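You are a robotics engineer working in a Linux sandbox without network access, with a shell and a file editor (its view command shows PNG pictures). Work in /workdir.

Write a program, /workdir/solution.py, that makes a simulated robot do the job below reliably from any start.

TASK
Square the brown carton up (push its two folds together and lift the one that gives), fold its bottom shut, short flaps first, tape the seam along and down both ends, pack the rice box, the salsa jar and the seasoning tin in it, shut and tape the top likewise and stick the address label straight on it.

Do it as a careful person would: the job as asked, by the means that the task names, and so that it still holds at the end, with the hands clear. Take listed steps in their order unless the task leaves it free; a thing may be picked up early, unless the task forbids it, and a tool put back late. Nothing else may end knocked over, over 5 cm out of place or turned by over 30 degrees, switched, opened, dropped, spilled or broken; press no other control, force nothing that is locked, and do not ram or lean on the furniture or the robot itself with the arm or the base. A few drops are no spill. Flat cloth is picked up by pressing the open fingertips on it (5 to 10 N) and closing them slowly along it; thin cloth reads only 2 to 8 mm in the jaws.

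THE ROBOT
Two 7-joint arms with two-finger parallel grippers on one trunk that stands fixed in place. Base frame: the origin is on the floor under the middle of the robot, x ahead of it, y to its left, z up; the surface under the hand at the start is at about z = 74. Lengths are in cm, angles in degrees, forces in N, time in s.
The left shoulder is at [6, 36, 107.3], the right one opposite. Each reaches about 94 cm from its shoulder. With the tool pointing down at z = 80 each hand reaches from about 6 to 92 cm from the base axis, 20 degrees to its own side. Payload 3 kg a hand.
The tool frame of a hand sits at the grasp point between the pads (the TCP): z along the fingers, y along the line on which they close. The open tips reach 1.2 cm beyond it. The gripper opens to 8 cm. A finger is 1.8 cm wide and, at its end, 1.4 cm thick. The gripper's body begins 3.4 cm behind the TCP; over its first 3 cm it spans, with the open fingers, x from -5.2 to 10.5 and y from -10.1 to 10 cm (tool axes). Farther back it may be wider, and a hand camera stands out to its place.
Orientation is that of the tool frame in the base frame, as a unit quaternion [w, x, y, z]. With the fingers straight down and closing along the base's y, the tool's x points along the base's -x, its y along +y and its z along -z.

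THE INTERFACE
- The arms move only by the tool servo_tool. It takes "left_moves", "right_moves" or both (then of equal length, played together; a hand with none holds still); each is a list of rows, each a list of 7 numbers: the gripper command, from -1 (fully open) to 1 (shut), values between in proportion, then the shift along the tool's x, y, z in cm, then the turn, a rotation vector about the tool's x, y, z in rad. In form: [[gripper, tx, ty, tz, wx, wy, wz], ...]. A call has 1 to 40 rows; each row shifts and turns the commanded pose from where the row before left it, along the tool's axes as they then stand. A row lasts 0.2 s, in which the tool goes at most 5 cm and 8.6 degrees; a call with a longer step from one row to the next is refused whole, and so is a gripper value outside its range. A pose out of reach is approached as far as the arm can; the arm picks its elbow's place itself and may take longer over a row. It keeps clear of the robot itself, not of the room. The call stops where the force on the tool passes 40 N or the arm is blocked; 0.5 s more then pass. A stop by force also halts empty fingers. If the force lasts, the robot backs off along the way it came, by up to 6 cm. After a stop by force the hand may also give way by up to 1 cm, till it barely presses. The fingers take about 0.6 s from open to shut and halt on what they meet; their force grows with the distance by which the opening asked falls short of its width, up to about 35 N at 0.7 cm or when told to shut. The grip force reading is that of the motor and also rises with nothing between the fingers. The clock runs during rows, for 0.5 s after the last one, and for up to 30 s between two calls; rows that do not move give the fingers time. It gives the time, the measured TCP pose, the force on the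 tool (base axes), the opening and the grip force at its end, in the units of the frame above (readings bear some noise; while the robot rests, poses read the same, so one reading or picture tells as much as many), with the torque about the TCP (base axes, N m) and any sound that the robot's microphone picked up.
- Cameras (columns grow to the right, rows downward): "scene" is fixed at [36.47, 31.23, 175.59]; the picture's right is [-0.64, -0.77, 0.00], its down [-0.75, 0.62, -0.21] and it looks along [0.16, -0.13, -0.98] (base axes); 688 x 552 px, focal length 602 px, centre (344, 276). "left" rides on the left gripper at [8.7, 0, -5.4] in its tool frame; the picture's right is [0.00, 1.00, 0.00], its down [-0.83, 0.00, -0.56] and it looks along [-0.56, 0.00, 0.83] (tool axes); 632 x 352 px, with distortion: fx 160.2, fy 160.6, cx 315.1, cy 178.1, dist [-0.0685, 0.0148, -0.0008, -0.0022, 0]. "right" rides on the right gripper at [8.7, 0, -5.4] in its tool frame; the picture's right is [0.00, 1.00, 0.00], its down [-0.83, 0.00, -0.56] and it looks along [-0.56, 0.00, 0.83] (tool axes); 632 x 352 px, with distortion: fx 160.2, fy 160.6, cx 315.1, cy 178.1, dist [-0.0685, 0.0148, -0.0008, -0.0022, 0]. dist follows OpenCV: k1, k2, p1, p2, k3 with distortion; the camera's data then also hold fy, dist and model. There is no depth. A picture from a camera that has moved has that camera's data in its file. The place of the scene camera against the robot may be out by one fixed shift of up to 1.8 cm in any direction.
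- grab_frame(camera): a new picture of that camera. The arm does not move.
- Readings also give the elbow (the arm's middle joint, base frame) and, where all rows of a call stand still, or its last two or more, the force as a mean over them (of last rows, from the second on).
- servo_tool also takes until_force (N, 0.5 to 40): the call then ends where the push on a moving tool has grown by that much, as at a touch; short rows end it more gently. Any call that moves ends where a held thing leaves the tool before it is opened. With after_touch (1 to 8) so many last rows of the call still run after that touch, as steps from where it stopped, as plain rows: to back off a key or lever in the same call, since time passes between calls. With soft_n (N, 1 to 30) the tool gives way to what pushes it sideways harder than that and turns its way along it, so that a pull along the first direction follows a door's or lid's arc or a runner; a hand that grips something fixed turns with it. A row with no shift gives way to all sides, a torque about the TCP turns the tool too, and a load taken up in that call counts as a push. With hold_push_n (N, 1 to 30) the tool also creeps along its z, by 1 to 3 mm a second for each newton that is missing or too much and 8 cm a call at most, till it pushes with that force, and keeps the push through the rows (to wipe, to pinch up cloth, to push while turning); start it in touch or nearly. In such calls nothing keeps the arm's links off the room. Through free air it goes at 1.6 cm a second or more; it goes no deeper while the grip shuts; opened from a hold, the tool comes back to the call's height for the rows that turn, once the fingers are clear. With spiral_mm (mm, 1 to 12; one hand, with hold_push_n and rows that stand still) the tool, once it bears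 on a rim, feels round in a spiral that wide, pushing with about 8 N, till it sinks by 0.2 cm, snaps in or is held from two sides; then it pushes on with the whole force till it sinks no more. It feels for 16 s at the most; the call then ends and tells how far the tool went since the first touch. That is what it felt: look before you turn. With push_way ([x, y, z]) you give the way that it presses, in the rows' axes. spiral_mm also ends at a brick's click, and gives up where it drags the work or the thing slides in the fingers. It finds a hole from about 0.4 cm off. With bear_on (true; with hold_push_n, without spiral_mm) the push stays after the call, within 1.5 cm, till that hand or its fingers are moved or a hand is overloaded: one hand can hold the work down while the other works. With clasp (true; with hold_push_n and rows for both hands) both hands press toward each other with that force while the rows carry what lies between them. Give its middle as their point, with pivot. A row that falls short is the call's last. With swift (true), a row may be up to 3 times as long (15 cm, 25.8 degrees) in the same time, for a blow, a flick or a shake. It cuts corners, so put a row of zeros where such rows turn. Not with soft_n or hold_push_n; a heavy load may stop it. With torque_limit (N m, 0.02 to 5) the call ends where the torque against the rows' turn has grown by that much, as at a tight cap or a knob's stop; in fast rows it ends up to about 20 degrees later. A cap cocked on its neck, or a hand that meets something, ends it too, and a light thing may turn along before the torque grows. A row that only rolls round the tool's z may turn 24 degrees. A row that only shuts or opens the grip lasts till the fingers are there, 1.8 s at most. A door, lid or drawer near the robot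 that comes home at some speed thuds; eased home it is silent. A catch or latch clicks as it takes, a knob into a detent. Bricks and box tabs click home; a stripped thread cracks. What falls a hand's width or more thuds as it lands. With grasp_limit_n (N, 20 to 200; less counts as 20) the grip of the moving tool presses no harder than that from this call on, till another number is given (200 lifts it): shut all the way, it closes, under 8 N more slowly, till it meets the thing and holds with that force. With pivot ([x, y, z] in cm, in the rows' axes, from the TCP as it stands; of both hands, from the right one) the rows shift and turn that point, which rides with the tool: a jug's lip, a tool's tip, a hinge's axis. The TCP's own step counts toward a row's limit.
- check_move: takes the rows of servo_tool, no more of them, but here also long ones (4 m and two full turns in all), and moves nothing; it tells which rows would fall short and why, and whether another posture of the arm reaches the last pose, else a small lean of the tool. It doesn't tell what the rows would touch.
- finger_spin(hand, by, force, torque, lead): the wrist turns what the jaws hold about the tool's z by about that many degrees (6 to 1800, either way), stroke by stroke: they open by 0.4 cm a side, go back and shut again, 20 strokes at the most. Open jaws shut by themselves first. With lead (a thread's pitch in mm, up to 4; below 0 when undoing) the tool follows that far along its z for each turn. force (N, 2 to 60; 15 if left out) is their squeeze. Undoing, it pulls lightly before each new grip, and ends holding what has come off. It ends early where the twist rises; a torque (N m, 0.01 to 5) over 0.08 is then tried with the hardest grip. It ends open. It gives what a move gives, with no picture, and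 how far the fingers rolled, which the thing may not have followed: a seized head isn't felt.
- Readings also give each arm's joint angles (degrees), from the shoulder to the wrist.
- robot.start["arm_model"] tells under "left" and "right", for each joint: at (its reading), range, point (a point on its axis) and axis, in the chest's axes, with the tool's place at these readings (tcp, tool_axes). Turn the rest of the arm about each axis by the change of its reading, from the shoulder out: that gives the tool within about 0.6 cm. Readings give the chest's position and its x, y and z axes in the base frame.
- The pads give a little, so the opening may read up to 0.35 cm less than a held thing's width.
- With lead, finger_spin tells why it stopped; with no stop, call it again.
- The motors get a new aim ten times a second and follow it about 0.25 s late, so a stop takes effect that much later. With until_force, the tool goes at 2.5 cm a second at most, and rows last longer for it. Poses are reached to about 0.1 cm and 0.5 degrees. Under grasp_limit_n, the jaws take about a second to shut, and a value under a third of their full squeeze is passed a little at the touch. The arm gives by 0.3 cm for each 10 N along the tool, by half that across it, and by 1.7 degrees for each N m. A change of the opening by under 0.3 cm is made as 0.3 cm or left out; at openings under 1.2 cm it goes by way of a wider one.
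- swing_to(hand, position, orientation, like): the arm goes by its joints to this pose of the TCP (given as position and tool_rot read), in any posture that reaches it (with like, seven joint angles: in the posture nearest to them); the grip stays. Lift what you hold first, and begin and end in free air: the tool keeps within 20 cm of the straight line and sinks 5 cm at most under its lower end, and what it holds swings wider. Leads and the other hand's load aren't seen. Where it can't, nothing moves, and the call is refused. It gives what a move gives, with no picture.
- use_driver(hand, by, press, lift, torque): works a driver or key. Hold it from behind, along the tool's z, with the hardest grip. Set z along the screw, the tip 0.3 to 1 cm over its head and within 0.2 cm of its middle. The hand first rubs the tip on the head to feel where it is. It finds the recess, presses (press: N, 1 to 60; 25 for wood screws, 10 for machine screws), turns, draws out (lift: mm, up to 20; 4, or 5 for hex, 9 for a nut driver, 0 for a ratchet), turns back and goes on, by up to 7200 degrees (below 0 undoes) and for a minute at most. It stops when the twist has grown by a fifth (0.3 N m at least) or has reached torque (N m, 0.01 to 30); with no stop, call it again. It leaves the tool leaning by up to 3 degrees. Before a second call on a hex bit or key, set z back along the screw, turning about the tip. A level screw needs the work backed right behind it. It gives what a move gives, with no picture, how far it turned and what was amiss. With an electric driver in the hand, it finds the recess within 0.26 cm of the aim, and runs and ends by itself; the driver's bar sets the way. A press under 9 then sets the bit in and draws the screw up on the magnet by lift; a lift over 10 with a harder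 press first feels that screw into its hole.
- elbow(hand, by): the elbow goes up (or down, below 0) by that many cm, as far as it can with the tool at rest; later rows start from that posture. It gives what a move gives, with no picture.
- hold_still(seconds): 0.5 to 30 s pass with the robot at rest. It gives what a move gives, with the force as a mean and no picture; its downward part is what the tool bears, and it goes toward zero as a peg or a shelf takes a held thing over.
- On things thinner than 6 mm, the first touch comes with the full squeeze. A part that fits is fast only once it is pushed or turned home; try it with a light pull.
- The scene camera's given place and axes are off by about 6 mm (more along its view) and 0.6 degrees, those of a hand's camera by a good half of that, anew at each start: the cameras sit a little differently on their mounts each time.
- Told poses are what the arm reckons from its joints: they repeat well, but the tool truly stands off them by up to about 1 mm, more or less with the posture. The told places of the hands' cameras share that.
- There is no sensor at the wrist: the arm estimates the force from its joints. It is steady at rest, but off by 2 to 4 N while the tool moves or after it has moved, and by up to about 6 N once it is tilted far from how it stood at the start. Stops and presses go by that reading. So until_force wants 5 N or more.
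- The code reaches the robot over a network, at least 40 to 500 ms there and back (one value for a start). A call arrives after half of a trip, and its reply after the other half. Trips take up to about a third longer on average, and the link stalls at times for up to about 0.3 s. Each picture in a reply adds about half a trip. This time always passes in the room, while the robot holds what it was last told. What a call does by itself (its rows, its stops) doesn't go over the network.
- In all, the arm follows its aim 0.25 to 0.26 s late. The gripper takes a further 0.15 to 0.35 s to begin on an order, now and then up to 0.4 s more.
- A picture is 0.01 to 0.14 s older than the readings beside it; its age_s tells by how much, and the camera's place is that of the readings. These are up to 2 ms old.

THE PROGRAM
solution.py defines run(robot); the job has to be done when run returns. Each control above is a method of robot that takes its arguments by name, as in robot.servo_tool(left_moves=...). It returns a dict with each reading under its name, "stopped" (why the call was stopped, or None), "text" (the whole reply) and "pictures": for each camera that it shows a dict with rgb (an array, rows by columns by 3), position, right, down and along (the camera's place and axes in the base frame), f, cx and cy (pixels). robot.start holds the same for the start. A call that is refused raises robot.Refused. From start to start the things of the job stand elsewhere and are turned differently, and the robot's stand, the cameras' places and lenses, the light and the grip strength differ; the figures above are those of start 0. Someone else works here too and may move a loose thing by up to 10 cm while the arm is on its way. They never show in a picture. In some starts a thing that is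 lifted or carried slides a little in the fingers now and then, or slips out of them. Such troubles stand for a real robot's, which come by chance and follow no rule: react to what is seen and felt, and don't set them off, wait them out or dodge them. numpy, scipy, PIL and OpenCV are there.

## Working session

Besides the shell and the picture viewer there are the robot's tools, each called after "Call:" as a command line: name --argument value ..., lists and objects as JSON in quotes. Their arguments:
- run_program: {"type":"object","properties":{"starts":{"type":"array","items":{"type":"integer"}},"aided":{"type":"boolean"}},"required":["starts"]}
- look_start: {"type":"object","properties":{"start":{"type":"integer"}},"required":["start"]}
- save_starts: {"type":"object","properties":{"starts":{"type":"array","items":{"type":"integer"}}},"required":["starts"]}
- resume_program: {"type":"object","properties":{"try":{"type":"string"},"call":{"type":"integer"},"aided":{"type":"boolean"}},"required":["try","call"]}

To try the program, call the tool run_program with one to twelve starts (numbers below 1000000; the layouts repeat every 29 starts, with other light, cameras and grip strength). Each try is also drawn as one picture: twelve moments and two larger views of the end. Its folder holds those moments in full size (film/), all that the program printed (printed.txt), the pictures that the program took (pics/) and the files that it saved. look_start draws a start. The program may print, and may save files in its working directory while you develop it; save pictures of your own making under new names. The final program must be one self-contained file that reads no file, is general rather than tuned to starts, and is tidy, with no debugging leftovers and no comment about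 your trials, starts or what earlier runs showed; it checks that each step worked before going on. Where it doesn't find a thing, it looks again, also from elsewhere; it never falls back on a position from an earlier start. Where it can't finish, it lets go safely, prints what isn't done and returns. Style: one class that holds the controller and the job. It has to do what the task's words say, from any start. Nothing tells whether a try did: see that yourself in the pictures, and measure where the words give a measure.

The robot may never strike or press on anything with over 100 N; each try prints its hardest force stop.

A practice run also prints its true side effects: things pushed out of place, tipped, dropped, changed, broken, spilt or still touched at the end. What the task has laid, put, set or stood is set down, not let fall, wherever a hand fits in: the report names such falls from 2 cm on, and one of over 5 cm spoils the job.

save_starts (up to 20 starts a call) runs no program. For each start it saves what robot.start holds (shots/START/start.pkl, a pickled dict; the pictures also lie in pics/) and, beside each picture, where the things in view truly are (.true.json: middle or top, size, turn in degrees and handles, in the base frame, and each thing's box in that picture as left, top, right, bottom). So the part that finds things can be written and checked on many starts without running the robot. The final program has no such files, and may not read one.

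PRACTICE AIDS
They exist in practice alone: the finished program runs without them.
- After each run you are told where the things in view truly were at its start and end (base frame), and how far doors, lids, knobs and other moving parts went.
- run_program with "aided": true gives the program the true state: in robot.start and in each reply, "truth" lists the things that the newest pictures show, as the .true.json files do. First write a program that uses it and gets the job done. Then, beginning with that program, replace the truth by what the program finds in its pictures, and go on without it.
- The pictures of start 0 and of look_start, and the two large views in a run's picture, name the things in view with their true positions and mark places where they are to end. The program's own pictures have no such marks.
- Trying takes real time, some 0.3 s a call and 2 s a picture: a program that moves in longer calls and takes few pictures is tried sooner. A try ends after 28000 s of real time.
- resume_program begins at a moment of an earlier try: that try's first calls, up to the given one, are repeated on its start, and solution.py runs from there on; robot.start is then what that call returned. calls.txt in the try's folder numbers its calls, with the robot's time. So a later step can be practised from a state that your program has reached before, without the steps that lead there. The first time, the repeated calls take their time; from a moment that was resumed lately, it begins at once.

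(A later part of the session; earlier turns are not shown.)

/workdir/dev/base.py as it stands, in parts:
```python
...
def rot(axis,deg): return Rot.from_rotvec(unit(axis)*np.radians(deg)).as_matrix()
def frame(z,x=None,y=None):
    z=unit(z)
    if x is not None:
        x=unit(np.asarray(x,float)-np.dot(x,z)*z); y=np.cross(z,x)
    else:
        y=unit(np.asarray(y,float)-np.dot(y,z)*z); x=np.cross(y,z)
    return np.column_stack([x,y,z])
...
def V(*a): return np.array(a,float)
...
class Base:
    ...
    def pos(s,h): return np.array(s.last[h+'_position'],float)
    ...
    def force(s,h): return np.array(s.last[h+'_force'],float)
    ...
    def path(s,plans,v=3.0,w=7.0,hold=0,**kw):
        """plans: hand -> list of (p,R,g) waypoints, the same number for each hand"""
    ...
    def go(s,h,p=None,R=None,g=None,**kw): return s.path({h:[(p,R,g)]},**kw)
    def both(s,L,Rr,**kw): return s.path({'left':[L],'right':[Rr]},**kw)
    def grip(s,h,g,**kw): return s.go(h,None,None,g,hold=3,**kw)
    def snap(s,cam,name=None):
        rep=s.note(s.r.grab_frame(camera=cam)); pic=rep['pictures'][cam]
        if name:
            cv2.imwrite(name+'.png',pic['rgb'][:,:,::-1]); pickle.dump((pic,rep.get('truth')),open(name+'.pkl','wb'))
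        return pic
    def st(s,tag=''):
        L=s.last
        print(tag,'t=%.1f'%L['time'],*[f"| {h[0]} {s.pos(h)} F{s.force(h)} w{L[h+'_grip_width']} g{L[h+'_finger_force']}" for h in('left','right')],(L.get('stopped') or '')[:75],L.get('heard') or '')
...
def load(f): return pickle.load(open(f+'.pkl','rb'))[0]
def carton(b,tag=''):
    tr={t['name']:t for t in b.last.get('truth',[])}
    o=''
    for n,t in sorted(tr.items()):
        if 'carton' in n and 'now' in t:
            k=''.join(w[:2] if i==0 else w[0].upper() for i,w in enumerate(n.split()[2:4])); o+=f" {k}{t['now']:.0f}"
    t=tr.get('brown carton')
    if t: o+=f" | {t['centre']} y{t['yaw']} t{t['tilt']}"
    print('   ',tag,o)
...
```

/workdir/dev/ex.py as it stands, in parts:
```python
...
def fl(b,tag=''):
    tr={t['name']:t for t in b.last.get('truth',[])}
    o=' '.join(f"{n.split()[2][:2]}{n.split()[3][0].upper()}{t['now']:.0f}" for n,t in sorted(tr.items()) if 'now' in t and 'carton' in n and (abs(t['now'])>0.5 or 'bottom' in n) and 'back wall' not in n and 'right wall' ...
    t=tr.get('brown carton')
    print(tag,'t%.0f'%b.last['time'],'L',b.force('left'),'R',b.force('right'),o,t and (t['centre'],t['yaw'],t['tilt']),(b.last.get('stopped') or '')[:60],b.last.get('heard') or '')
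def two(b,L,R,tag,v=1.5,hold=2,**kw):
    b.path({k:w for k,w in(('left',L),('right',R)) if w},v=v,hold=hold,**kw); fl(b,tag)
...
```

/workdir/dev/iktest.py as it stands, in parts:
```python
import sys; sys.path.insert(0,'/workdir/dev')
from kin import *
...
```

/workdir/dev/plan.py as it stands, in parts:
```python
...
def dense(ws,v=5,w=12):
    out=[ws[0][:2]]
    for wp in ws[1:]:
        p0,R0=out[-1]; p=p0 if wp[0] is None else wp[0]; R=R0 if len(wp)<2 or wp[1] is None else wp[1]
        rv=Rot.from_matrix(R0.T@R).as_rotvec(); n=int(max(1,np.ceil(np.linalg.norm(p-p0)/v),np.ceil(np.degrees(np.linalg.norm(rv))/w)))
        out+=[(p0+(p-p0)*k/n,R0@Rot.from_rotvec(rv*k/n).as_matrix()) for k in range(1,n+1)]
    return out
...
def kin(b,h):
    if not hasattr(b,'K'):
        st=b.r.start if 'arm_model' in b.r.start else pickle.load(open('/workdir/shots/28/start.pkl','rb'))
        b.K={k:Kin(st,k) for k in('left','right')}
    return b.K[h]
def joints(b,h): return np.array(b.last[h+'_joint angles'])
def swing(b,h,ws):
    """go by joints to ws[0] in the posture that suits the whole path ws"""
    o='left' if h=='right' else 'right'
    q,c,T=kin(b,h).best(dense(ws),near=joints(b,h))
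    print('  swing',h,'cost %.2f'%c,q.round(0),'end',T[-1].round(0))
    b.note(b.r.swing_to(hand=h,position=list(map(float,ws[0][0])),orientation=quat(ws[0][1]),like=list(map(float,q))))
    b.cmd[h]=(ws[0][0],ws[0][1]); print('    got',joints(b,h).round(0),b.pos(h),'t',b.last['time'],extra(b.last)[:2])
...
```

View /tmp/m.png

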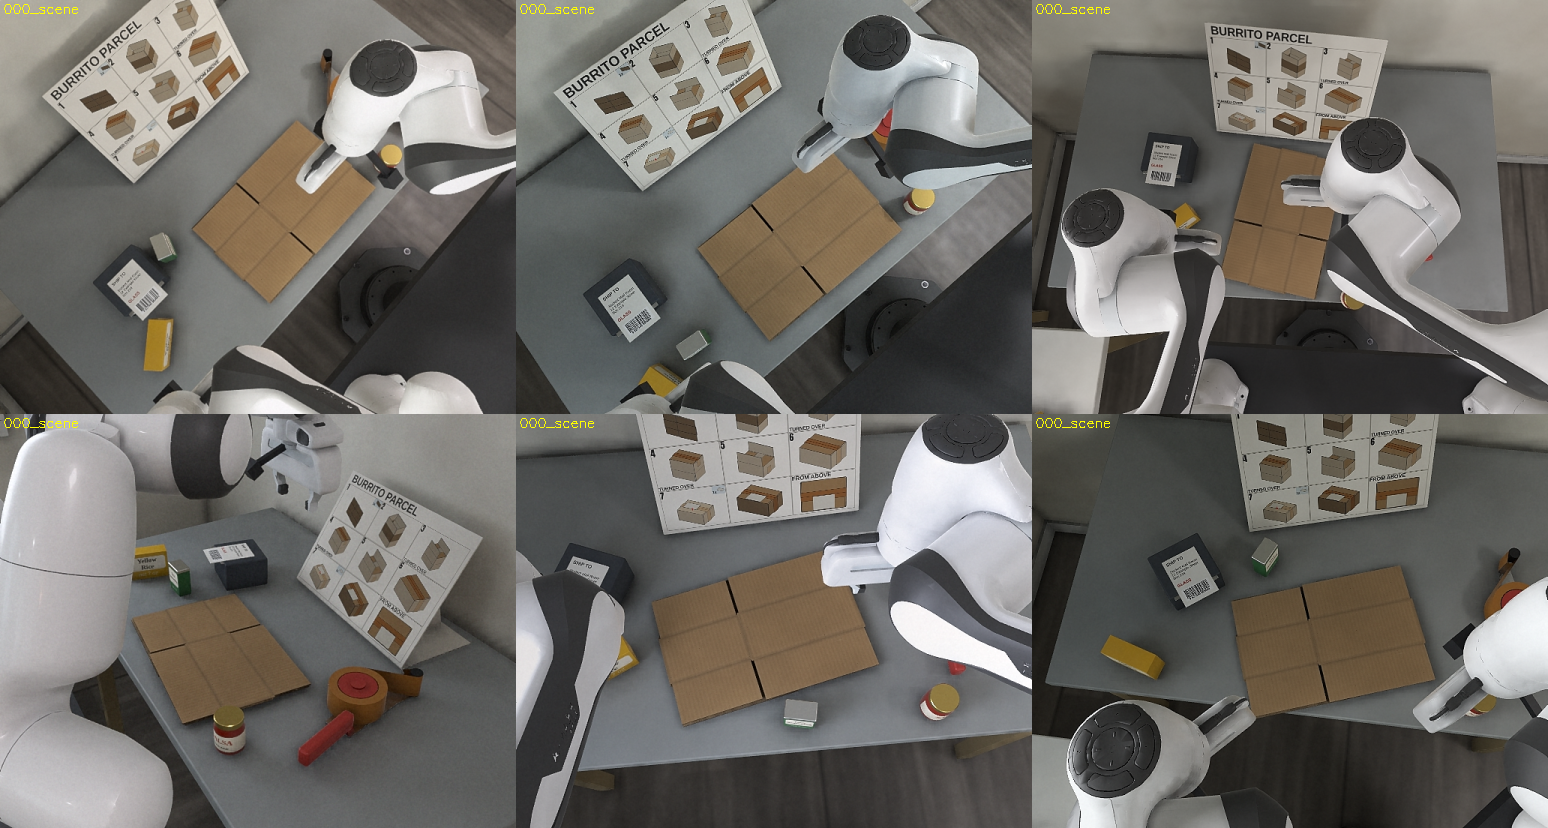

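```bash
cd /workdir; cat > dev/lay.py <<'E'
import sys; sys.path.insert(0,'/workdir/dev')
from base import *
import glob
def things(i):
    T={}
    for f in glob.glob(f'/workdir/shots/{i}/pics/*.true.json'):
        for t in json.load(open(f))['things']: T[t['name']]=t
    return T
if __name__=='__main__':
    S=2.2; tiles=[]
    for i in range(29):
        T=things(i); im=np.full((int(90*S),int(140*S),3),255,np.uint8)
        P=lambda p:(int((75-p[1])*S),int((105-p[0])*S))
        def box(c,l,w,yaw,col,th=1):
            e=rot(Z,yaw)@X; n=rot(Z,yaw)@Y
            cv2.polylines(im,[np.array([P(np.array(c)+e*a*l/2+n*b*w/2) for a,b in((1,1),(1,-1),(-1,-1),(-1,1))])],True,col,th)
        for x in(30,50,70,90): cv2.line(im,P((x,75)),P((x,-65)),(235,235,235))
        for y in(-36,0,36): cv2.line(im,P((15,y)),P((105,y)),(235,235,235))
        row=[]
        for n,t in T.items():
            if n=='brown carton':
                e=rot(Z,t['yaw'])@X; c=np.array(t['centre'])+e*8; box(c,39,26.2,t['yaw'],(30,90,160),2)
                bf=T.get('brown carton front bottom flap')
                if bf: cv2.circle(im,P(bf['centre']),3,(0,0,0),-1)
                row.append(('C',c[:2].round(0).tolist(),t['yaw']+90))
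            elif 'carton' in n: continue
            elif 'size' in t and 'centre' in t:
                col={'rice':(0,200,230),'sals':(0,0,255),'seas':(0,160,0),'red ':(255,0,255),'addr':(150,150,150),'labe':(0,0,0)}.get(n[:4],(255,0,0))
                box(t['centre'],t['size'][0],t['size'][1],t['yaw'],col,1+(n[:4] in('rice','sals','seas')))
                if 'handles' in t: cv2.circle(im,P(t['handles'][0]),3,col,-1)
        cv2.putText(im,str(i),(3,14),0,0.5,(0,0,0),1); cv2.rectangle(im,(0,0),(im.shape[1]-1,im.shape[0]-1),(0,0,0)); tiles.append(im)
        print(i,row,[n for n in ('rice box','salsa jar','seasoning tin','red tape gun','address label') if n not in T])
    tiles.append(tiles[0]*0)
    cv2.imwrite('/tmp/lay.png',np.vstack([np.hstack(tiles[r*5:r*5+5]) for r in range(6)]))
E
python dev/lay.py
```

```text
0 [] []
1 [] []
2 [] ['red tape gun']
3 [('C', [72.0, 16.0], 0.0)] []
4 [] []
5 [] []
6 [('C', [61.0, 16.0], 79.0)] []
7 [] ['red tape gun']
8 [('C', [42.0, 12.0], 0.0)] []
9 [('C', [46.0, 12.0], -6.0)] ['red tape gun']
10 [('C', [43.0, 20.0], -7.0)] []
11 [] []
12 [('C', [64.0, 24.0], 96.0)] ['red tape gun']
13 [] []
14 [('C', [45.0, 10.0], -6.0)] ['red tape gun']
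15 [] ['red tape gun']
16 [('C', [50.0, 13.0], 19.0)] []
17 [] []
18 [] []
19 [('C', [61.0, 8.0], 26.0)] ['red tape gun']
20 [] []
21 [] []
22 [] []
23 [] ['red tape gun']
24 [] []
25 [] []
26 [] ['red tape gun']
27 [] []
28 [('C', [52.0, 16.0], 0.0)] []
```

View /tmp/lay.png

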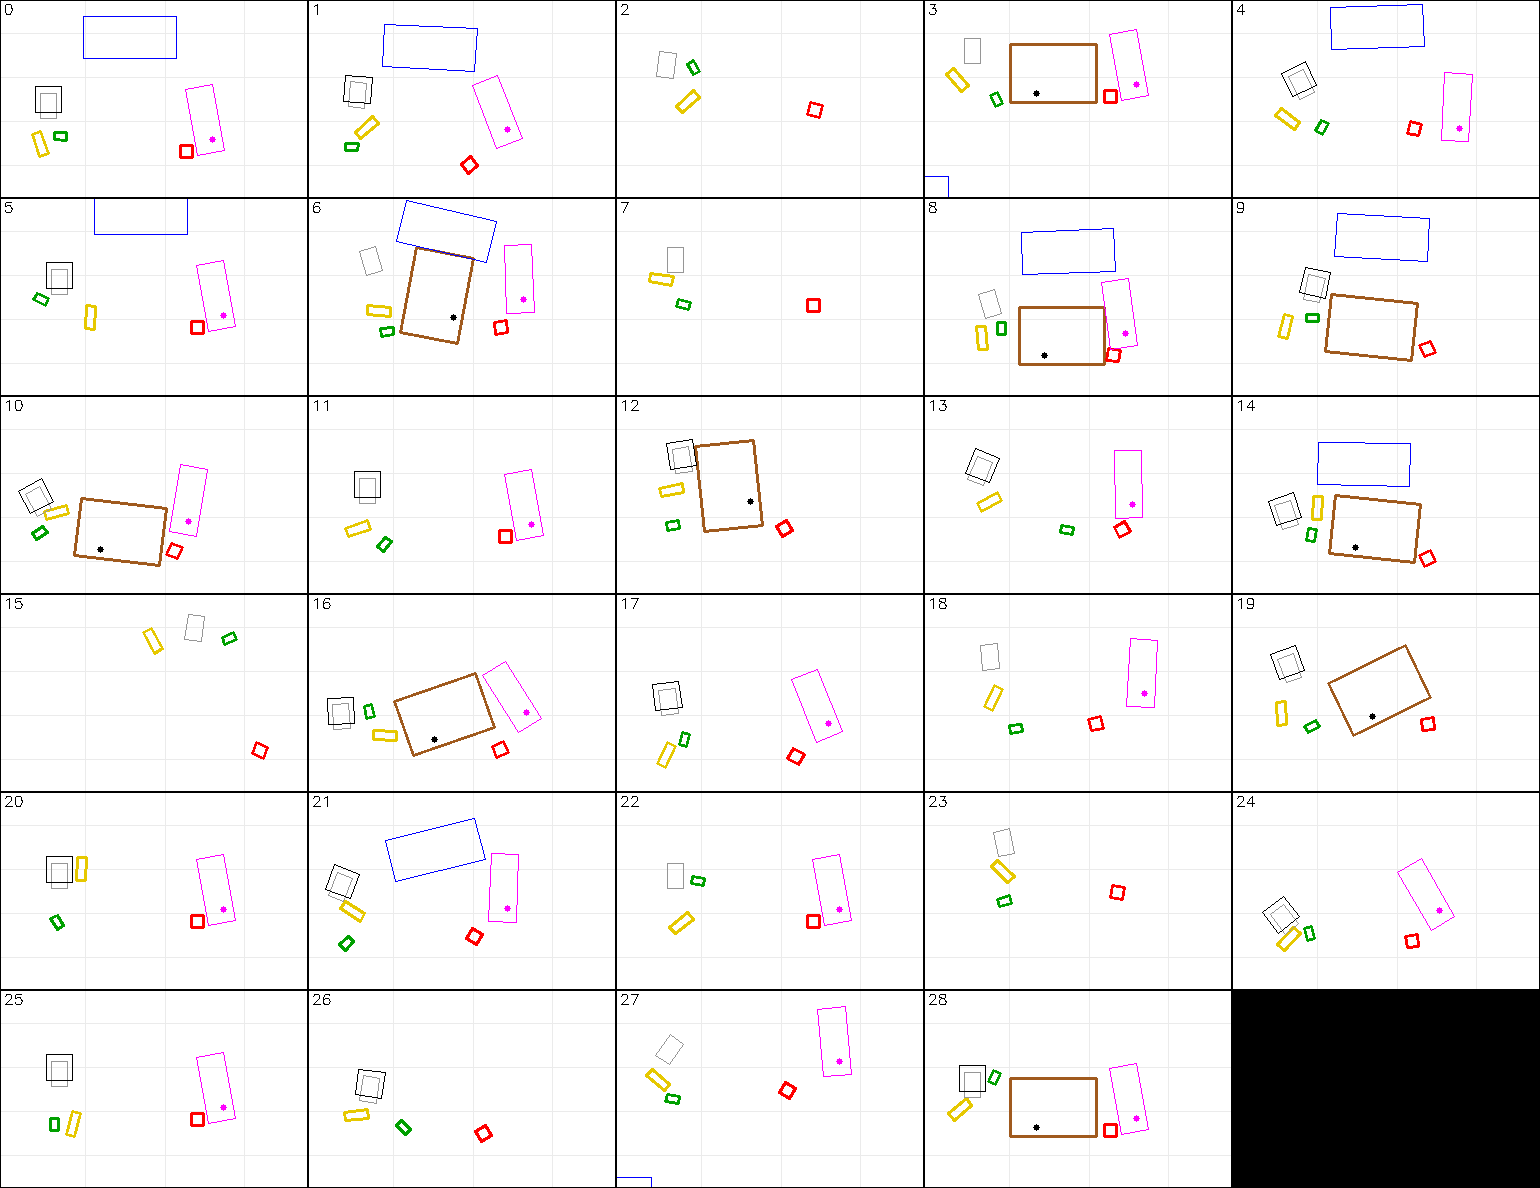

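```bash
cd /workdir; cat runs/019_start28/solution.py; tail -20 runs/019_start28/printed.txt; tail -5 runs/011_start28/calls.txt; sed -n 1,14p runs/011_start28/calls.txt; cat runs/011_start28/printed.txt | head -30
```

```text
import sys; sys.path.insert(0,'/workdir/dev')
from ex import *
from plan import *
def run(robot):
    b=Base(robot); b.g={'left':0.0,'right':0.0}
    c=V(51.6,17.25,85.7); c2=V(55,8,87.2)
    h='right'; sg=-1; t=30
    def W(cc,a,back=0,g=1):
        R=rot(Y,a)@rot(Y,-(90-t))@down(180)
        return (cc+rot(Y,a)@V(-11.0,sg*8.15,0)-R@V(0,0,back),R,g)
    hi=74+18.2
    ws=[W(V(c[0],c[1],hi),0)]
    for k in np.linspace(0,1,10)[1:]:
        cc=c+(c2-c)*k; cc[2]=hi; ws.append(W(cc,90*k))
    b.both((b.pos('left')+V(0,15,20),),(b.pos('right')+V(-10,-10,10),))
    pre=W(c+V(-2,-8,20),0,6,0)
    b.swing(h,[pre,W(c,0,6),W(c,0)]+ws+[W(c2,90)])
    b.path({h:[W(c,0,6,0),W(c,0,0,0)]},v=2); b.st('at'); b.carton()
    b.go(h,*W(c,0),hold=4); b.st('grip'); b.carton()
    b.path({h:ws[:1]},v=2,hold=2); b.st('up'); b.carton(); b.snap('scene','a')
    b.path({h:ws[1:6]},v=2,hold=2); b.st('half'); b.carton()
    b.path({h:ws[6:]},v=2,hold=2); b.st('turned'); b.carton(); b.snap('scene','b')
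    b.go(h,*W(c2,90),v=1,hold=2); b.st('down'); b.carton()
    b.go(h,*W(c2,90,0,0),hold=4); b.st('open'); b.carton()
    b.go(h,b.pos(h)+Z*8); b.carton(); b.snap('scene','c')
  swing right cost 0.56 [ 18. -32.  45. 152. -58.  36. -72.] end [ -17.   57.   71.   85.  -29.   94. -124.]
    got [ 19. -32.  45. 151. -58.  36. -72.] [ 33.41   1.11 108.7 ] t 64.2 []
at t=67.7 | l [ 51.42  50.78 119.97] F[ 0.1 -0.2 -1.7] w4.0 g0.0 | r [40.64  9.11 85.73] F[-0.7  1.1  1.6] w4.0 g0.1  
      baB0 baT0 baW98 frB0 frT0 leB0 leT0 leW82 | [51.6, 25.5, 85.7] y-90.0 t82
grip t=69.8 | l [ 51.43  50.76 119.97] F[-0.3 -0.4 -2.1] w4.0 g0.1 | r [40.67  9.06 85.73] F[-0.5  0.3  2.1] w0.53 g32.4  
      baB-0 baT0 baW98 frB0 frT0 leB0 leT0 leW82 | [51.6, 25.5, 85.7] y-90.0 t82
up t=71.7 | l [ 51.44  50.75 119.96] F[ 0.1  0.4 -0.8] w4.0 g0.0 | r [40.66  9.14 92.2 ] F[ 0.7  2.2 -0.1] w0.51 g32.2  
      baB-0 baT0 baW78 frB0 frT0 leB0 leT0 leW102 | [51.3, 24.8, 86.8] y-91.0 t82
half t=75.0 | l [ 51.44  50.76 119.97] F[ 0.7 -0.8 -0.9] w4.0 g0.1 | r [ 46.42   3.98 100.62] F[-0.3  1.   0. ] w0.51 g32.5  
      baB-0 baT0 baW92 frB0 frT0 leB0 leT0 leW88 | [52.2, 20.4, 91.2] y-170.0 t86
turned t=77.7 | l [ 51.45  50.76 119.96] F[ 0.5 -0.2 -0.6] w4.0 g0.0 | r [ 55.09  -0.02 103.21] F[-2.1  2.9 -1.6] w0.53 g32.2  
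      baB-2 baT0 baW91 frB0 frT0 leB0 leT0 leW89 | [53.7, 16.0, 91.4] y-173.0 t87
down t=80.0 | l [ 51.44  50.76 119.97] F[ 0.5 -0.3 -0.5] w4.0 g0.0 | r [55.03 -0.04 98.21] F[ 0.   2.2 -0.5] w0.51 g31.7  
      baB-0 baT0 baW92 frB0 leB0 leT0 leW88 riB0 riT1 riW88 | [53.6, 16.3, 87.2] y-173.0 t90
open t=82.1 | l [ 51.44  50.76 119.97] F[ 0.5 -0.3 -0.5] w4.0 g0.1 | r [55.02 -0.04 98.21] F[-0.2  2.4 -0.1] w4.02 g0.0  
      baB-0 baT0 baW92 frB0 leB0 leT0 leW88 riB0 riT1 riW88 | [53.6, 16.4, 87.1] y-172.0 t90
      baB-0 baT0 baW92 frB0 leB0 leT0 leW88 riB0 riT1 riW88 | [53.6, 16.4, 87.1] y-172.0 t90
13 66.4 s servo_tool
14 71.2 s servo_tool
15 73.3 s servo_tool
16 76.8 s servo_tool
17 77.0 s grab_frame
1 4.6 s servo_tool
2 6.7 s servo_tool
3 11.0 s servo_tool
4 17.6 s servo_tool
5 19.5 s servo_tool
6 45.2 s hold_still
7 48.6 s servo_tool
8 52.3 s servo_tool
9 55.8 s servo_tool
10 57.5 s servo_tool
11 57.6 s grab_frame
12 63.3 s servo_tool
13 66.4 s servo_tool
14 71.2 s servo_tool
 t=6.7 | l [51.5  36.28 75.44] F[ 0.9 25.9  1.4] w4.02 g0.3 | r [51.58 -4.41 75.26] F[ -1.  -24.    4.5] w4.02 g0.6  
50 t=11.0 | l [51.45 35.29 82.64] F[ 0.   4.4 -1.2] w4.0 g0.0 | r [51.47 -2.72 82.73] F[ 0.1 -1.   0.3] w4.0 g0.3  
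      baB0 baT0 baW134 frB0 frT0 leB0 leT0 leW46 | [51.4, 23.4, 78.0] y-90.0 t18
120 t=17.6 | l [51.5  39.1  91.95] F[ 1.1  0.8 -0.8] w4.0 g0.0 | r [51.53 16.25 89.43] F[1.1 0.  0.5] w4.0 g0.0  
      baB0 baT0 baW58 frB0 frT0 leB0 leT0 leW122 | [51.5, 30.2, 82.8] y-90.0 t49
131 t=19.5 | l [51.53 38.32 93.09] F[0.  1.7 0.1] w4.0 g0.0 | r [51.51 18.62 89.82] F[ 1.8 -0.3  0.1] w4.0 g0.1  
      baB0 baT0 baW47 frB0 frT0 leB0 leT0 leW133 | [51.5, 30.1, 83.4] y-90.0 t54
      baB0 baT0 baW47 frB0 frT0 leB0 leT0 leW133 | [51.5, 30.1, 83.4] y-90.0 t54
100 t=48.6 | l [51.54 37.01 93.79] F[1.1 2.3 0.2] w4.0 g0.1 | r [51.52 10.57 84.5 ] F[0.4 1.4 1.9] w4.0 g0.1  
      baB0 baT0 baW79 frB0 frT0 leB0 leT0 leW101 | [51.5, 29.4, 83.8] y-90.0 t57
92 t=52.3 | l [51.59 27.04 97.55] F[ 0.1  3.3 12.6] w4.0 g0.1 | r [51.67  6.38 76.05] F[ 1.6 -9.5  3.4] w4.0 g0.1  
      baB0 baT0 baW84 frB0 frT0 leB0 leT0 leW96 | [51.6, 24.6, 85.8] y-90.0 t85
 t=55.8 | l [51.53 32.76 97.01] F[-0.4 -1.9  0.3] w4.0 g0.0 | r [51.49  4.72 75.94] F[0.8 1.6 1.8] w4.0 g0.1  
      baB0 baT0 baW98 frB0 frT0 leB0 leT0 leW82 | [51.6, 25.4, 85.7] y-90.0 t82
      baB0 baT0 baW98 frB0 frT0 leB0 leT0 leW82 | [51.6, 25.4, 85.7] y-90.0 t82
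pre t=63.3 | l [51.45 33.18 87.79] F[ 1.2 -0.1 -0.7] w6.59 g0.0 | r [51.4   1.75 87.71] F[1.9 1.8 2.6] w6.59 g0.1  
      baB0 baT0 baW98 frB0 frT0 leB0 leT0 leW82 | [51.6, 25.4, 85.7] y-90.0 t82
clasp t=66.4 | l [51.41 26.52 87.83] F[ 2.1  3.  -2.3] w6.59 g0.1 | r [51.41  8.32 87.82] F[ 1.9 -1.6  3.3] w6.59 g0.0  
      baB0 baT0 baW118 frB0 frT0 leB0 leT0 leW62 | [52.6, 25.2, 90.8] y-100.0 t81
turned t=71.2 | l [53.56 22.99 92.02] F[-0.6 -0.2 -2.4] w6.59 g0.0 | r [53.59  4.75 92.07] F[0.6 1.1 2.6] w6.59 g0.1  
      baB0 baT-0 baW118 frB0 frT0 leB0 leT0 leW62 | [52.5, 21.0, 90.8] y-81.0 t81
down t=73.3 | l [53.57 23.07 87.18] F[-1.5  1.6 -0.4] w6.59 g0.1 | r [53.6   4.75 87.23] F[ 0.5 -2.1  2.7] w6.59 g0.0  
      baB0 baT-0 baW117 frB0 frT0 leB0 leT0 leW63 | [52.2, 21.7, 90.5] y-81.0 t81
free t=76.8 | l [53.59 28.72 99.11] F[-0.2 -1.6 -2.3] w6.59 g0.0 | r [53.57 -0.83 99.11] F[-0.8  2.1 -0.3] w6.59 g0.2  
      baB0 baT-0 baW104 frB0 frT0 leB0 leT0 leW76 | [52.5, 21.6, 85.5] y-82.0 t76
brown carton [52.5, 21.6, 85.5] None
brown carton left wall [53.2, 16.1, 96.9] [54.2, 8.2, 96.7]
brown carton back wall [54.6, 5.3, 85.6] [55.0, 2.8, 74.4]
```

```bash
cd /workdir; cat >> dev/ex.py <<'E'
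def clasp_pose(p,n,a,d,g=-1):
    """p grip centre; a roll about n (0 = camera up); d gap to wall"""
    out=[]
    for sg in(1,-1):
        R=rot(n,a)@frame(-sg*n,x=Z)
        out.append((p+n*sg*(8.35+d+1.2),R,g))
    return out
def cmv(b,ws,tag,**kw):
    b.path({'left':[w[0] for w in ws],'right':[w[1] for w in ws]},hold=2,**kw)
    print(tag,'t%.0f'%b.last['time'],b.force('left'),b.force('right'),b.joints('left').round(0),b.joints('right').round(0)); b.carton()
def quarter(b,c0,yaw0,c1,yaw1,off,a0,da,below,g=-1,sq=0.6,swing=False):
    """c0,c1 body centres; off: grip offset (e_world, z) at start; below: corners (e,z) rel. centre at start"""
    def W(k,d,lift=None):
        yaw=yaw0+(yaw1-yaw0)*k; n=rot(Z,yaw)@Y; e=rot(Z,yaw)@X; Rk=rot(n,da*k)
        c=c0+(c1-c0)*k
        low=min((Rk@(e*x+Z*z))[2] for x,z in below)
        c[2]=74-low+(1.5 if lift is None else lift)
        return clasp_pose(c+Rk@(e*off[0]+Z*off[1]),n,a0+da*k,d,g)
    up=lambda w,d:[(x[0]+Z*d,x[1],x[2]) for x in w]
    turn=[W(k,-sq) for k in np.linspace(0,1,13)]
    if swing:
        for i,h in((1,'right'),(0,'left')): b.swing(h,[up(W(0,6,0),24)[i],W(0,4,0)[i]]+[w[i] for w in turn])
    cmv(b,[W(0,3.5,0)],'pre',v=3); cmv(b,[W(0,1,0)],'near',v=1.5); cmv(b,[W(0,-sq,0)],'clasp',v=0.5)
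    cmv(b,turn[:1],'lift',v=1); cmv(b,turn[1:7],'half',v=2); cmv(b,turn[7:],'turned',v=2)
    cmv(b,[W(1,-sq,0)],'down',v=0.7); cmv(b,[W(1,1,0),W(1,3.5,0)],'free',v=1)
E
cat > solution.py <<'E'
import sys; sys.path.insert(0,'/workdir/dev')
from ex import *
from plan import *
def run(robot):
    b=Base(robot); b.g={'left':0.0,'right':0.0}
    b.both((b.pos('left')+V(0,8,18),),(b.pos('right')+V(0,-8,22),))
    box=[(x,z) for x in(-13.2,13.2) for z in(-11.85,11.85)]
    quarter(b,V(51.6,17.25,0),0,V(54,14,0),0,(-1.5,2),-90,90,box,swing=True)
    b.snap('scene','a')
E
```

```text
(no output)
```

Call:
resume_program --try "011_start28" --call 11 --aided true

```text
start 28: the program ran to its end; ended at 84 s after 12 calls; force stops 0; side effects: none; picture: runs/034_start28/film.png
truly, at the start (base frame, cm): brown carton middle [51.5, 24.0, 74.2], turned -90.0 degrees; rice box middle [50.7, 58.5, 77.6], turned -49.0 degrees; brown carton inside top [47.0, 24.0, 82.3], turned -90.0 degrees; salsa jar middle [41.0, -9.8, 77.5], turned -90.0 degrees; seasoning tin middle [65.2, 42.9, 77.7], turned -22.0 degrees; address label middle [62.0, 53.0, 81.5], turned -90.0 degrees; brown carton back wall middle [51.5, 8.0, 75.1], turned to 178.0 degrees (shut 90.0, open 0.0); brown carton back bottom flap middle [42.4, 8.0, 75.1], turned to 0.0 degrees (shut 90.0, open 0.0); brown carton back top flap middle [60.6, 8.0, 75.1], turned to 0.0 degrees (shut 90.0, open 0.0); brown carton front bottom flap middle [42.4, 24.0, 74.2], turned to 0.0 degrees (shut 90.0, open 0.0); brown carton left wall middle [51.5, 27.5, 74.8], turned to 2.0 degrees (shut 90.0, open 0.0); brown carton left bottom flap middle [42.7, 27.5, 74.8], turned to 0.0 degrees (shut 90.0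, open 0.0); label feeder middle [64.6, 53.0, 77.7], turned -90.0 degrees; brown carton front top flap middle [60.6, 24.0, 74.2], turned to 0.0 degrees (shut 90.0, open 0.0); brown carton left top flap middle [60.2, 27.5, 74.8], turned to 0.0 degrees (shut 90.0, open 0.0); red tape gun middle [55.4, -18.1, 76.9], turned 10.0 degrees
truly, at the end (base frame, cm): brown carton middle [54.0, 22.0, 87.1], turned -180.0 degrees; rice box middle [50.7, 58.5, 77.6], turned -49.0 degrees; brown carton inside top [54.1, 13.8, 91.6], turned -180.0 degrees; salsa jar middle [41.0, -9.8, 77.5], turned -90.0 degrees; seasoning tin middle [65.2, 42.9, 77.7], turned -22.0 degrees; address label middle [62.0, 53.0, 81.5], turned -90.0 degrees; brown carton back wall middle [54.1, 5.6, 87.1], turned to 89.9 degrees (shut 90.0, open 0.0); brown carton back bottom flap middle [54.1, 5.6, 96.3], turned to 0.0 degrees (shut 90.0, open 0.0); brown carton front bottom flap middle [54.0, 22.0, 96.3], turned to 0.0 degrees (shut 90.0, open 0.0); brown carton back top flap middle [54.1, 5.7, 78.0], turned to 0.3 degrees (shut 90.0, open 0.0); brown carton front top flap middle [54.0, 22.0, 78.0], turned to -0.0 degrees (shut 90.0, open 0.0); brown carton left wall middle [65.8, 13.9, 87.1], turned to 90.1 degrees (shut 90.0, open 0.0); brown carton left bottom flap middle [65.8, 13.9, 95.9], turned to 0.0 degrees (shut 90.0, open 0.0); brown carton right wall middle [42.4, 13.8, 87.1], turned to 90.1 degrees (shut 90.0, open 0.0); brown carton left top flap middle [65.8, 13.9, 78.4], turned to 0.0 degrees (shut 90.0, open 0.0); brown carton right bottom flap middle [42.4, 13.8, 95.9], turned to 0.0 degrees (shut 90.0, open 0.0)
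truly, parts that move: brown carton back wall turns from 90 (shut) to 0 (open) degrees: 178 at the start, 46.7 to 178 on the way, 89.9 at the end; brown carton back bottom flap turns from 90 (shut) to 0 (open) degrees: 0 at the start, 0 to 0 on the way, 0 at the end; brown carton back top flap turns from 90 (shut) to 0 (open) degrees: 0 at the start, 0 to 0.3 on the way, 0.3 at the end; brown carton front bottom flap turns from 90 (shut) to 0 (open) degrees: 0 at the start, 0 to 0 on the way, 0 at the end; brown carton left wall turns from 90 (shut) to 0 (open) degrees: 2 at the start, 2 to 133.3 on the way, 90.1 at the end; brown carton left bottom flap turns from 90 (shut) to 0 (open) degrees: 0 at the start, 0 to 0 on the way, 0 at the end; brown carton front top flap turns from 90 (shut) to 0 (open) degrees: 0 at the start, 0 to 0.1 on the way, -0 at the end; brown carton left top flap turns from 90 (shut) to 0 (open) degrees: 0 at the start, 0 to 0 on the way, 0 at the end
  swing right cost 0.21 [-63.  21.  92. 133.  97.  55. -50.] end [-23.  53.  53. 115.  87.  48.  21.]
    got [-63.  22.  93. 133.  96.  53. -50.] [ 50.11   1.71 111.89] t 62.2 []
  swing left cost 0.25 [-20.   0.  -4. 133.  72. 108. -47.] end [-10.  32.   1. 124.  81.  93.  24.]
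    got [-28.   0.   3. 133.  72. 108. -46.] [ 50.11  32.73 111.86] t 64.9 []
pre t68 [ 1.  -2.1 -3.4] [1.5 2.5 2.5] [-24.  32.   4. 129.  70.  95. -72.] [-26.  54.  54. 124.  92.  47. -78.]
      baB0 baT0 baW98 frB0 frT0 leB0 leT0 leW82 | [51.6, 25.4, 85.7] y-90.0 t82
near t69 [ 1.5 -2.1 -3.1] [1.2 1.3 1.4] [-23.  32.   6. 130.  72.  93. -72.] [-23.  55.  55. 122.  94.  46. -79.]
      baB0 baT0 baW97 frB0 frT0 leB0 leT0 leW83 | [51.6, 25.4, 85.7] y-90.0 t83
clasp t71 [ 2.2 12.1 -1.6] [ -0.3 -14.2   7.1] [-22.  31.   6. 131.  74.  92. -72.] [-22.  56.  55. 120.  95.  45. -79.]
      baB0 baT0 baW90 frB0 frT0 leB0 leT0 leW90 | [51.7, 25.4, 85.8] y-90.0 t90
lift t73 [ 1.  11.9 -3.5] [  1.2 -12.2   0.7] [-22.  29.   7. 132.  74.  93. -71.] [-23.  54.  56. 121.  95.  45. -78.]
      baB0 baT0 baW91 frB0 frT0 leB0 leT0 leW89 | [51.7, 25.5, 87.3] y-76.0 t90
half t76 [ 0.1 13.  -3.8] [  0.2 -11.1   1.5] [-20.  22.   7. 131.  77.  94. -18.] [-28.  47.  61. 121.  92.  45. -24.]
      baB0 baT0 baW90 frB0 frT0 leB0 leT0 leW90 | [52.9, 23.8, 93.2] y180.0 t90
turned t80 [ 1.3 11.9 -2.7] [  1.7 -11.6   1.7] [-16.  32.   7. 124.  79.  91.  24.] [-25.  54.  54. 115.  85.  47.  22.]
      baB0 baT0 baW90 frB0 frT0 leB0 leT0 leW90 | [54.1, 22.0, 88.6] y-180.0 t90
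down t81 [ 1.3 11.4 -0.1] [  1.2 -11.3   2.3] [-16.  34.   7. 123.  79.  91.  23.] [-24.  56.  53. 114.  85.  48.  21.]
      baB0 baT0 baW90 frB0 frT-0 leB0 leT0 leW90 | [54.2, 22.0, 87.1] y-180.0 t90
free t83 [ 1.1 -1.4 -2.3] [1.5 2.2 1.8] [-19.  35.   5. 122.  76.  93.  24.] [-28.  54.  52. 118.  83.  50.  22.]
      baB0 baT0 baW90 frB0 frT-0 leB0 leT0 leW90 | [54.0, 22.0, 87.1] y-180.0 t90
```

```bash
cd /workdir
cat > solution.py <<'E'
import sys; sys.path.insert(0,'/workdir/dev')
from ex import *
from plan import *
def run(robot):
    b=Base(robot); b.g={'left':-1.0,'right':-1.0}
    print(b.pos('left'),b.pos('right'))
    box=[(x,z) for x in(-11.9,11.9) for z in(-13.2,5.5)]
    quarter(b,V(56.7,8.05,0),11,V(57,14,0),0,(-2,0.3),-45,90,box,swing=True)
    b.snap('scene','a')
    box=[(x,z) for x in(-13.2,5.5) for z in(-11.9,11.9)]
    quarter(b,V(57,14,0),0,V(54,14,0),0,(-8,2),-90,90,box)
    b.snap('scene','b')
    b.both((b.pos('left')+V(0,8,25),),(b.pos('right')+V(0,-8,25),))
E
```

```text
(no output)
```

Call:
resume_program --try "032_start28" --call 108 --aided true

```text
start 28: the program ran to its end; ended at 281 s after 21 calls; force stops 0; side effects: none; picture: runs/035_start28/film.png
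truly, at the start (base frame, cm): brown carton middle [51.5, 24.0, 74.2], turned -90.0 degrees; rice box middle [50.7, 58.5, 77.6], turned -49.0 degrees; brown carton inside top [47.0, 24.0, 82.3], turned -90.0 degrees; salsa jar middle [41.0, -9.8, 77.5], turned -90.0 degrees; seasoning tin middle [65.2, 42.9, 77.7], turned -22.0 degrees; address label middle [62.0, 53.0, 81.5], turned -90.0 degrees; brown carton back wall middle [51.5, 8.0, 75.1], turned to 178.0 degrees (shut 90.0, open 0.0); brown carton back bottom flap middle [42.4, 8.0, 75.1], turned to 0.0 degrees (shut 90.0, open 0.0); brown carton back top flap middle [60.6, 8.0, 75.1], turned to 0.0 degrees (shut 90.0, open 0.0); brown carton front bottom flap middle [42.4, 24.0, 74.2], turned to 0.0 degrees (shut 90.0, open 0.0); brown carton left wall middle [51.5, 27.5, 74.8], turned to 2.0 degrees (shut 90.0, open 0.0); brown carton left bottom flap middle [42.7, 27.5, 74.8], turned to 0.0 degrees (shut 90.0, open 0.0); label feeder middle [64.6, 53.0, 77.7], turned -90.0 degrees; brown carton front top flap middle [60.6, 24.0, 74.2], turned to 0.0 degrees (shut 90.0, open 0.0); brown carton left top flap middle [60.2, 27.5, 74.8], turned to 0.0 degrees (shut 90.0, open 0.0); red tape gun middle [55.4, -18.1, 76.9], turned 10.0 degrees
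truly, at the end (base frame, cm): brown carton middle [53.7, 22.1, 79.2], turned 0.0 degrees; rice box middle [50.7, 58.5, 77.6], turned -49.0 degrees; brown carton inside top [53.6, 13.9, 74.8], turned 0.0 degrees; salsa jar middle [41.0, -9.8, 77.5], turned -90.0 degrees; seasoning tin middle [65.2, 42.9, 77.7], turned -22.0 degrees; address label middle [62.0, 53.0, 81.5], turned -90.0 degrees; brown carton back top flap middle [54.2, 5.9, 88.4], turned to 1.5 degrees (shut 90.0, open 0.0); brown carton front top flap middle [53.7, 22.0, 88.4], turned to 1.3 degrees (shut 90.0, open 0.0); brown carton right top flap middle [65.6, 13.9, 88.0], turned to 0.7 degrees (shut 90.0, open 0.0); brown carton left top flap middle [42.3, 14.0, 88.0], turned to 0.2 degrees (shut 90.0, open 0.0); brown carton back wall middle [54.2, 5.8, 79.2], turned to 92.3 degrees (shut 90.0, open 0.0); red tape gun middle [55.0, -17.5, 76.9], turned 7.0 degrees; label feeder middle [64.6, 53.0, 77.7], turned -90.0 degrees; brown carton right wall middle [65.6, 13.9, 79.2], turned to 87.7 degrees (shut 90.0, open 0.0); brown carton left wall middle [42.3, 14.0, 79.2], turned to 87.7 degrees (shut 90.0, open 0.0); brown carton back bottom flap middle [54.3, 9.8, 74.2], turned to 90.1 degrees (shut 90.0, open 0.0)
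truly, parts that move: brown carton back wall turns from 90 (shut) to 0 (open) degrees: 178 at the start, 92.3 to 178 on the way, 92.3 at the end; brown carton back bottom flap turns from 90 (shut) to 0 (open) degrees: 0 at the start, 0 to 90.3 on the way, 90.1 at the end; brown carton back top flap turns from 90 (shut) to 0 (open) degrees: 0 at the start, 0 to 6.8 on the way, 1.5 at the end; brown carton front bottom flap turns from 90 (shut) to 0 (open) degrees: 0 at the start, 0 to 90.3 on the way, 90.2 at the end; brown carton left wall turns from 90 (shut) to 0 (open) degrees: 2 at the start, 2 to 87.7 on the way, 87.7 at the end; brown carton left bottom flap turns from 90 (shut) to 0 (open) degrees: 0 at the start, 0 to 90 on the way, 90 at the end; brown carton front top flap turns from 90 (shut) to 0 (open) degrees: 0 at the start, -0.5 to 7.9 on the way, 1.3 at the end; brown carton left top flap turns from 90 (shut) to 0 (open) degrees: 0 at the start, 0 to 0.2 on the way, 0.2 at the end
[  1.7 -11.    1.5] [ -6.  21.   0. 133.  89.  90.  26.] [-14.  37.  37. 116.  88.  66.  30.]
      baB90 baW92 frB90 frT-0 leB90 leW88 riB90 riT1 riW88 | [56.4, 19.2, 92.9] y-174.0 t90
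turned t254 [ 1.7 10.9 -1.3] [  1.  -10.7   2.3] [ -8.  34.  -1. 121.  82.  95.  69.] [-10.  46.  36. 112.  94.  60.  68.]
      baB90 baW92 frB90 frT-0 leB90 leW88 riB90 riT1 riW88 | [57.1, 22.2, 86.9] y179.0 t90
down t255 [1.9 9.  4.3] [ -1.2 -13.5   9.5] [ -8.  36.  -1. 120.  82.  94.  68.] [-10.  48.  36. 111.  94.  61.  67.]
      baB90 baW92 frB90 frT-0 leB90 leW88 riB90 riT1 riW88 | [57.1, 22.1, 85.8] y-87.0 t91
free t257 [ 1.2 -2.6 -2. ] [0.9 1.7 2.4] [-11.  37.  -3. 118.  78.  97.  68.] [-13.  46.  35. 115.  92.  63.  67.]
      baB90 baW92 frB90 frT-0 leB90 leW88 riB90 riT1 riW88 | [57.1, 22.2, 85.9] y-91.0 t92
pre t263 [ 1.9 -1.1 -1.5] [1.6 1.4 2.1] [-16.  30.  -1. 133.  74.  95. -73.] [-12.  38.  35. 129. 100.  66. -77.]
      baB90 baT2 baW92 frB90 frT-0 leT0 leW88 riB90 riT1 riW88 | [57.1, 22.2, 85.9] y-91.0 t92
near t264 [ 1.5 -0.9 -2.1] [0.7 1.9 1.8] [-14.  29.   1. 134.  77.  93. -74.] [-10.  40.  36. 127. 102.  64. -77.]
      baB90 baT2 baW92 frB90 frT-0 leT0 leW88 riB90 riT1 riW88 | [57.1, 22.2, 85.9] y-91.0 t92
clasp t266 [-1.   9.8  1.1] [ 1.7 -8.1  5.9] [-13.  29.   2. 135.  79.  91. -73.] [ -9.  40.  36. 126. 104.  64. -78.]
      baB90 baT7 baW92 frB90 frT8 leT0 leW88 riB90 riT1 riW88 | [57.2, 22.2, 85.9] y-93.0 t92
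lift t268 [ 0.7  7.2 -7.2] [ 1.9 -6.5  4.9] [-13.  26.   2. 136.  79.  92. -72.] [-10.  38.  37. 127. 104.  64. -76.]
      baB90 baT7 baW92 frB90 frT8 leT0 leW88 riB90 riT1 riW88 | [57.4, 22.0, 86.7] y-23.0 t91
half t271 [ 0.4  5.9 -3.7] [ 1.1 -6.6  2.2] [-12.  20.   2. 135.  79.  94. -20.] [-13.  32.  41. 126. 103.  61. -24.]
      baB90 baT6 baW92 frB90 frT8 leT0 leW88 riB90 riT1 riW88 | [55.2, 21.9, 86.9] y-1.0 t89
turned t274 [-1.   6.5 -1.6] [ 2.3 -6.9  2.5] [-11.  34.   2. 123.  80.  93.  23.] [-11.  46.  38. 114.  95.  59.  21.]
      baB90 baT6 baW92 frB90 frT7 leT0 leW88 riB90 riT1 riW88 | [53.3, 21.9, 80.5] y-1.0 t88
down t276 [-1.1  7.2  0. ] [ 3.2 -6.4  2.3] [-11.  36.   2. 122.  80.  93.  22.] [-11.  48.  37. 114.  95.  59.  19.]
      baB90 baT6 baW92 frB90 frT8 leT0 leW88 riB90 riT1 riW88 | [53.8, 22.1, 79.2] y0.0 t89
free t278 [ 1.5 -2.6 -1.9] [1.  2.4 2.1] [-14.  37.  -0. 120.  77.  96.  22.] [-14.  46.  36. 117.  92.  62.  20.]
      baB90 baT2 baW92 frB90 frT1 leT0 leW88 riB90 riT1 riW88 | [53.7, 22.1, 79.2] y0.0 t90
```

```bash
cd /workdir
cat >> dev/ex.py <<'E'
def SL(c,yaw,z0):
    e=rot(Z,yaw)@X; n=rot(Z,yaw)@Y
    def S(s,h,y=0):
        out=[]
        for sg in(1,-1):
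            R=frame(-Z,x=sg*n); inw=-sg*e; k=np.sign(R[:,1]@inw)
            out.append((c+sg*e*(11.65-s)+sg*n*y+Z*(z0-0.35+h)-R@V(0,5.4*k,1.2),R,-1))
        return out
    def Lg(s,h):
        out=[]
        for sg in(1,-1):
            R=rot(e,-sg*20)@frame(-Z,x=sg*n)
            out.append((c+sg*n*(8.2-s)+Z*(z0+h)-R@V(-0.9,0,1.2),R,-1))
        return out
    return S,Lg
def mv(b,f,pts,tag,**kw):
    ws=[f(*p) for p in pts]; two(b,[w[0] for w in ws],[w[1] for w in ws],tag,**kw)
def spread(b,c,yaw,z0=84.4,sa=85,la=45):
    S,Lg=SL(c,yaw,z0); e=rot(Z,yaw)@X; n=rot(Z,yaw)@Y
    for i,h in((1,'right'),(0,'left')): b.swing(h,[S(2.8,22)[i],S(2.8,6)[i],S(-4,1)[i],Lg(3.6,12)[i],Lg(0,4)[i]])
    mv(b,S,[(2.8,6.2)],'in',v=3)
    mv(b,S,[(1.4-6.3*np.sin(a),6.3*np.cos(a)+0.2*np.sin(a)) for a in np.radians(np.linspace(0,sa,7))],'short out')
    mv(b,S,[(-2,6),(-1,12)],'rel',v=2.5)
    two(b,[(c+e*12+n*12+Z*(z0+14),),Lg(3.6,12)[0]],[(c-e*12-n*12+Z*(z0+14),),Lg(3.6,12)[1]],'x',v=3)
    mv(b,Lg,[(3.6,6)],'in',v=3)
    mv(b,Lg,[(1.9-6*np.sin(a),6*np.cos(a)+0.6) for a in np.radians(np.linspace(0,la,5))],'long out')
    mv(b,Lg,[(2,8),(0,14),(-10,24)],'rel',v=3)
def pack(b,h,name,c,yaw,x,y,cam,tilt=6,off=0,depth=1.8):
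    t=b.truth[name]; e=rot(Z,yaw)@X; n=rot(Z,yaw)@Y; H=t['size'][2]; w=t['size'][1]
    best=None
    for k in((0,180) if 'jar' not in name else (0,90,180,270)):
        u=rot(Z,t['yaw']+k)@X; R=frame(-Z,x=u); p=np.array(t['centre'])+Z*(H/2-depth+1.2)-u*off
        T=rot(n,-np.sign(x)*tilt); R2=T@frame(-Z,x=cam*n)
        edge=c+e*(x-np.sign(x)*w/2)+n*y+Z*74.8
        p2=edge+T@(e*np.sign(x)*w/2+Z*(H-depth+1.2))
        ws=[(p+Z*30,R),(p,R),(p+Z*22,R),(p2+Z*22,R2),(p2,R2)]
        q,cost,_=kin(b,h).best(dense(ws),near=b.joints(h))
        if best is None or cost<best[0]: best=(cost,ws)
    ws=best[1]; b.g[h]=-1; b.swing(h,ws); b.go(h,*ws[1],v=3,hold=1); b.grip(h,1); b.st('grip')
    b.path({h:ws[2:4]},hold=2); b.st('carry'); p2,R2=ws[4]
    b.go(h,p2+Z*1,R2,hold=2,v=2); fl(b,'low'); b.go(h,p2,R2,hold=2,v=0.5); fl(b,'down'); b.snap('scene',name[:3])
    g=1-(w+1.2)/4; b.go(h,None,None,g,hold=4); b.go(h,p2+Z*3+e*np.sign(x)*0.3,v=1); b.go(h,p2+Z*24); b.go(h,p2+Z*26+(Y*20 if h=='left' else -Y*20))
    b.snap('scene'); t=b.truth[name]; print('   ',name,t['centre'],t['yaw'],t['tilt']); fl(b,'out')
E
cat > solution.py <<'E'
import sys; sys.path.insert(0,'/workdir/dev')
from ex import *
from plan import *
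def run(robot):
    b=Base(robot); b.g={'left':-1.0,'right':-1.0}
    for t in json.load(open('/workdir/shots/28/pics/000_scene.true.json'))['things']: b.truth[t['name']]=t
    c=V(53.95,13.95,0)
    spread(b,c,0)
    pack(b,'left','rice box',c,0,4,2.7,-1,off=1.7)
    pack(b,'left','seasoning tin',c,0,-4,3.2,-1)
    pack(b,'right','salsa jar',c,0,-4,-3.2,1)
    b.snap('scene','end')
E
```

```text
(no output)
```

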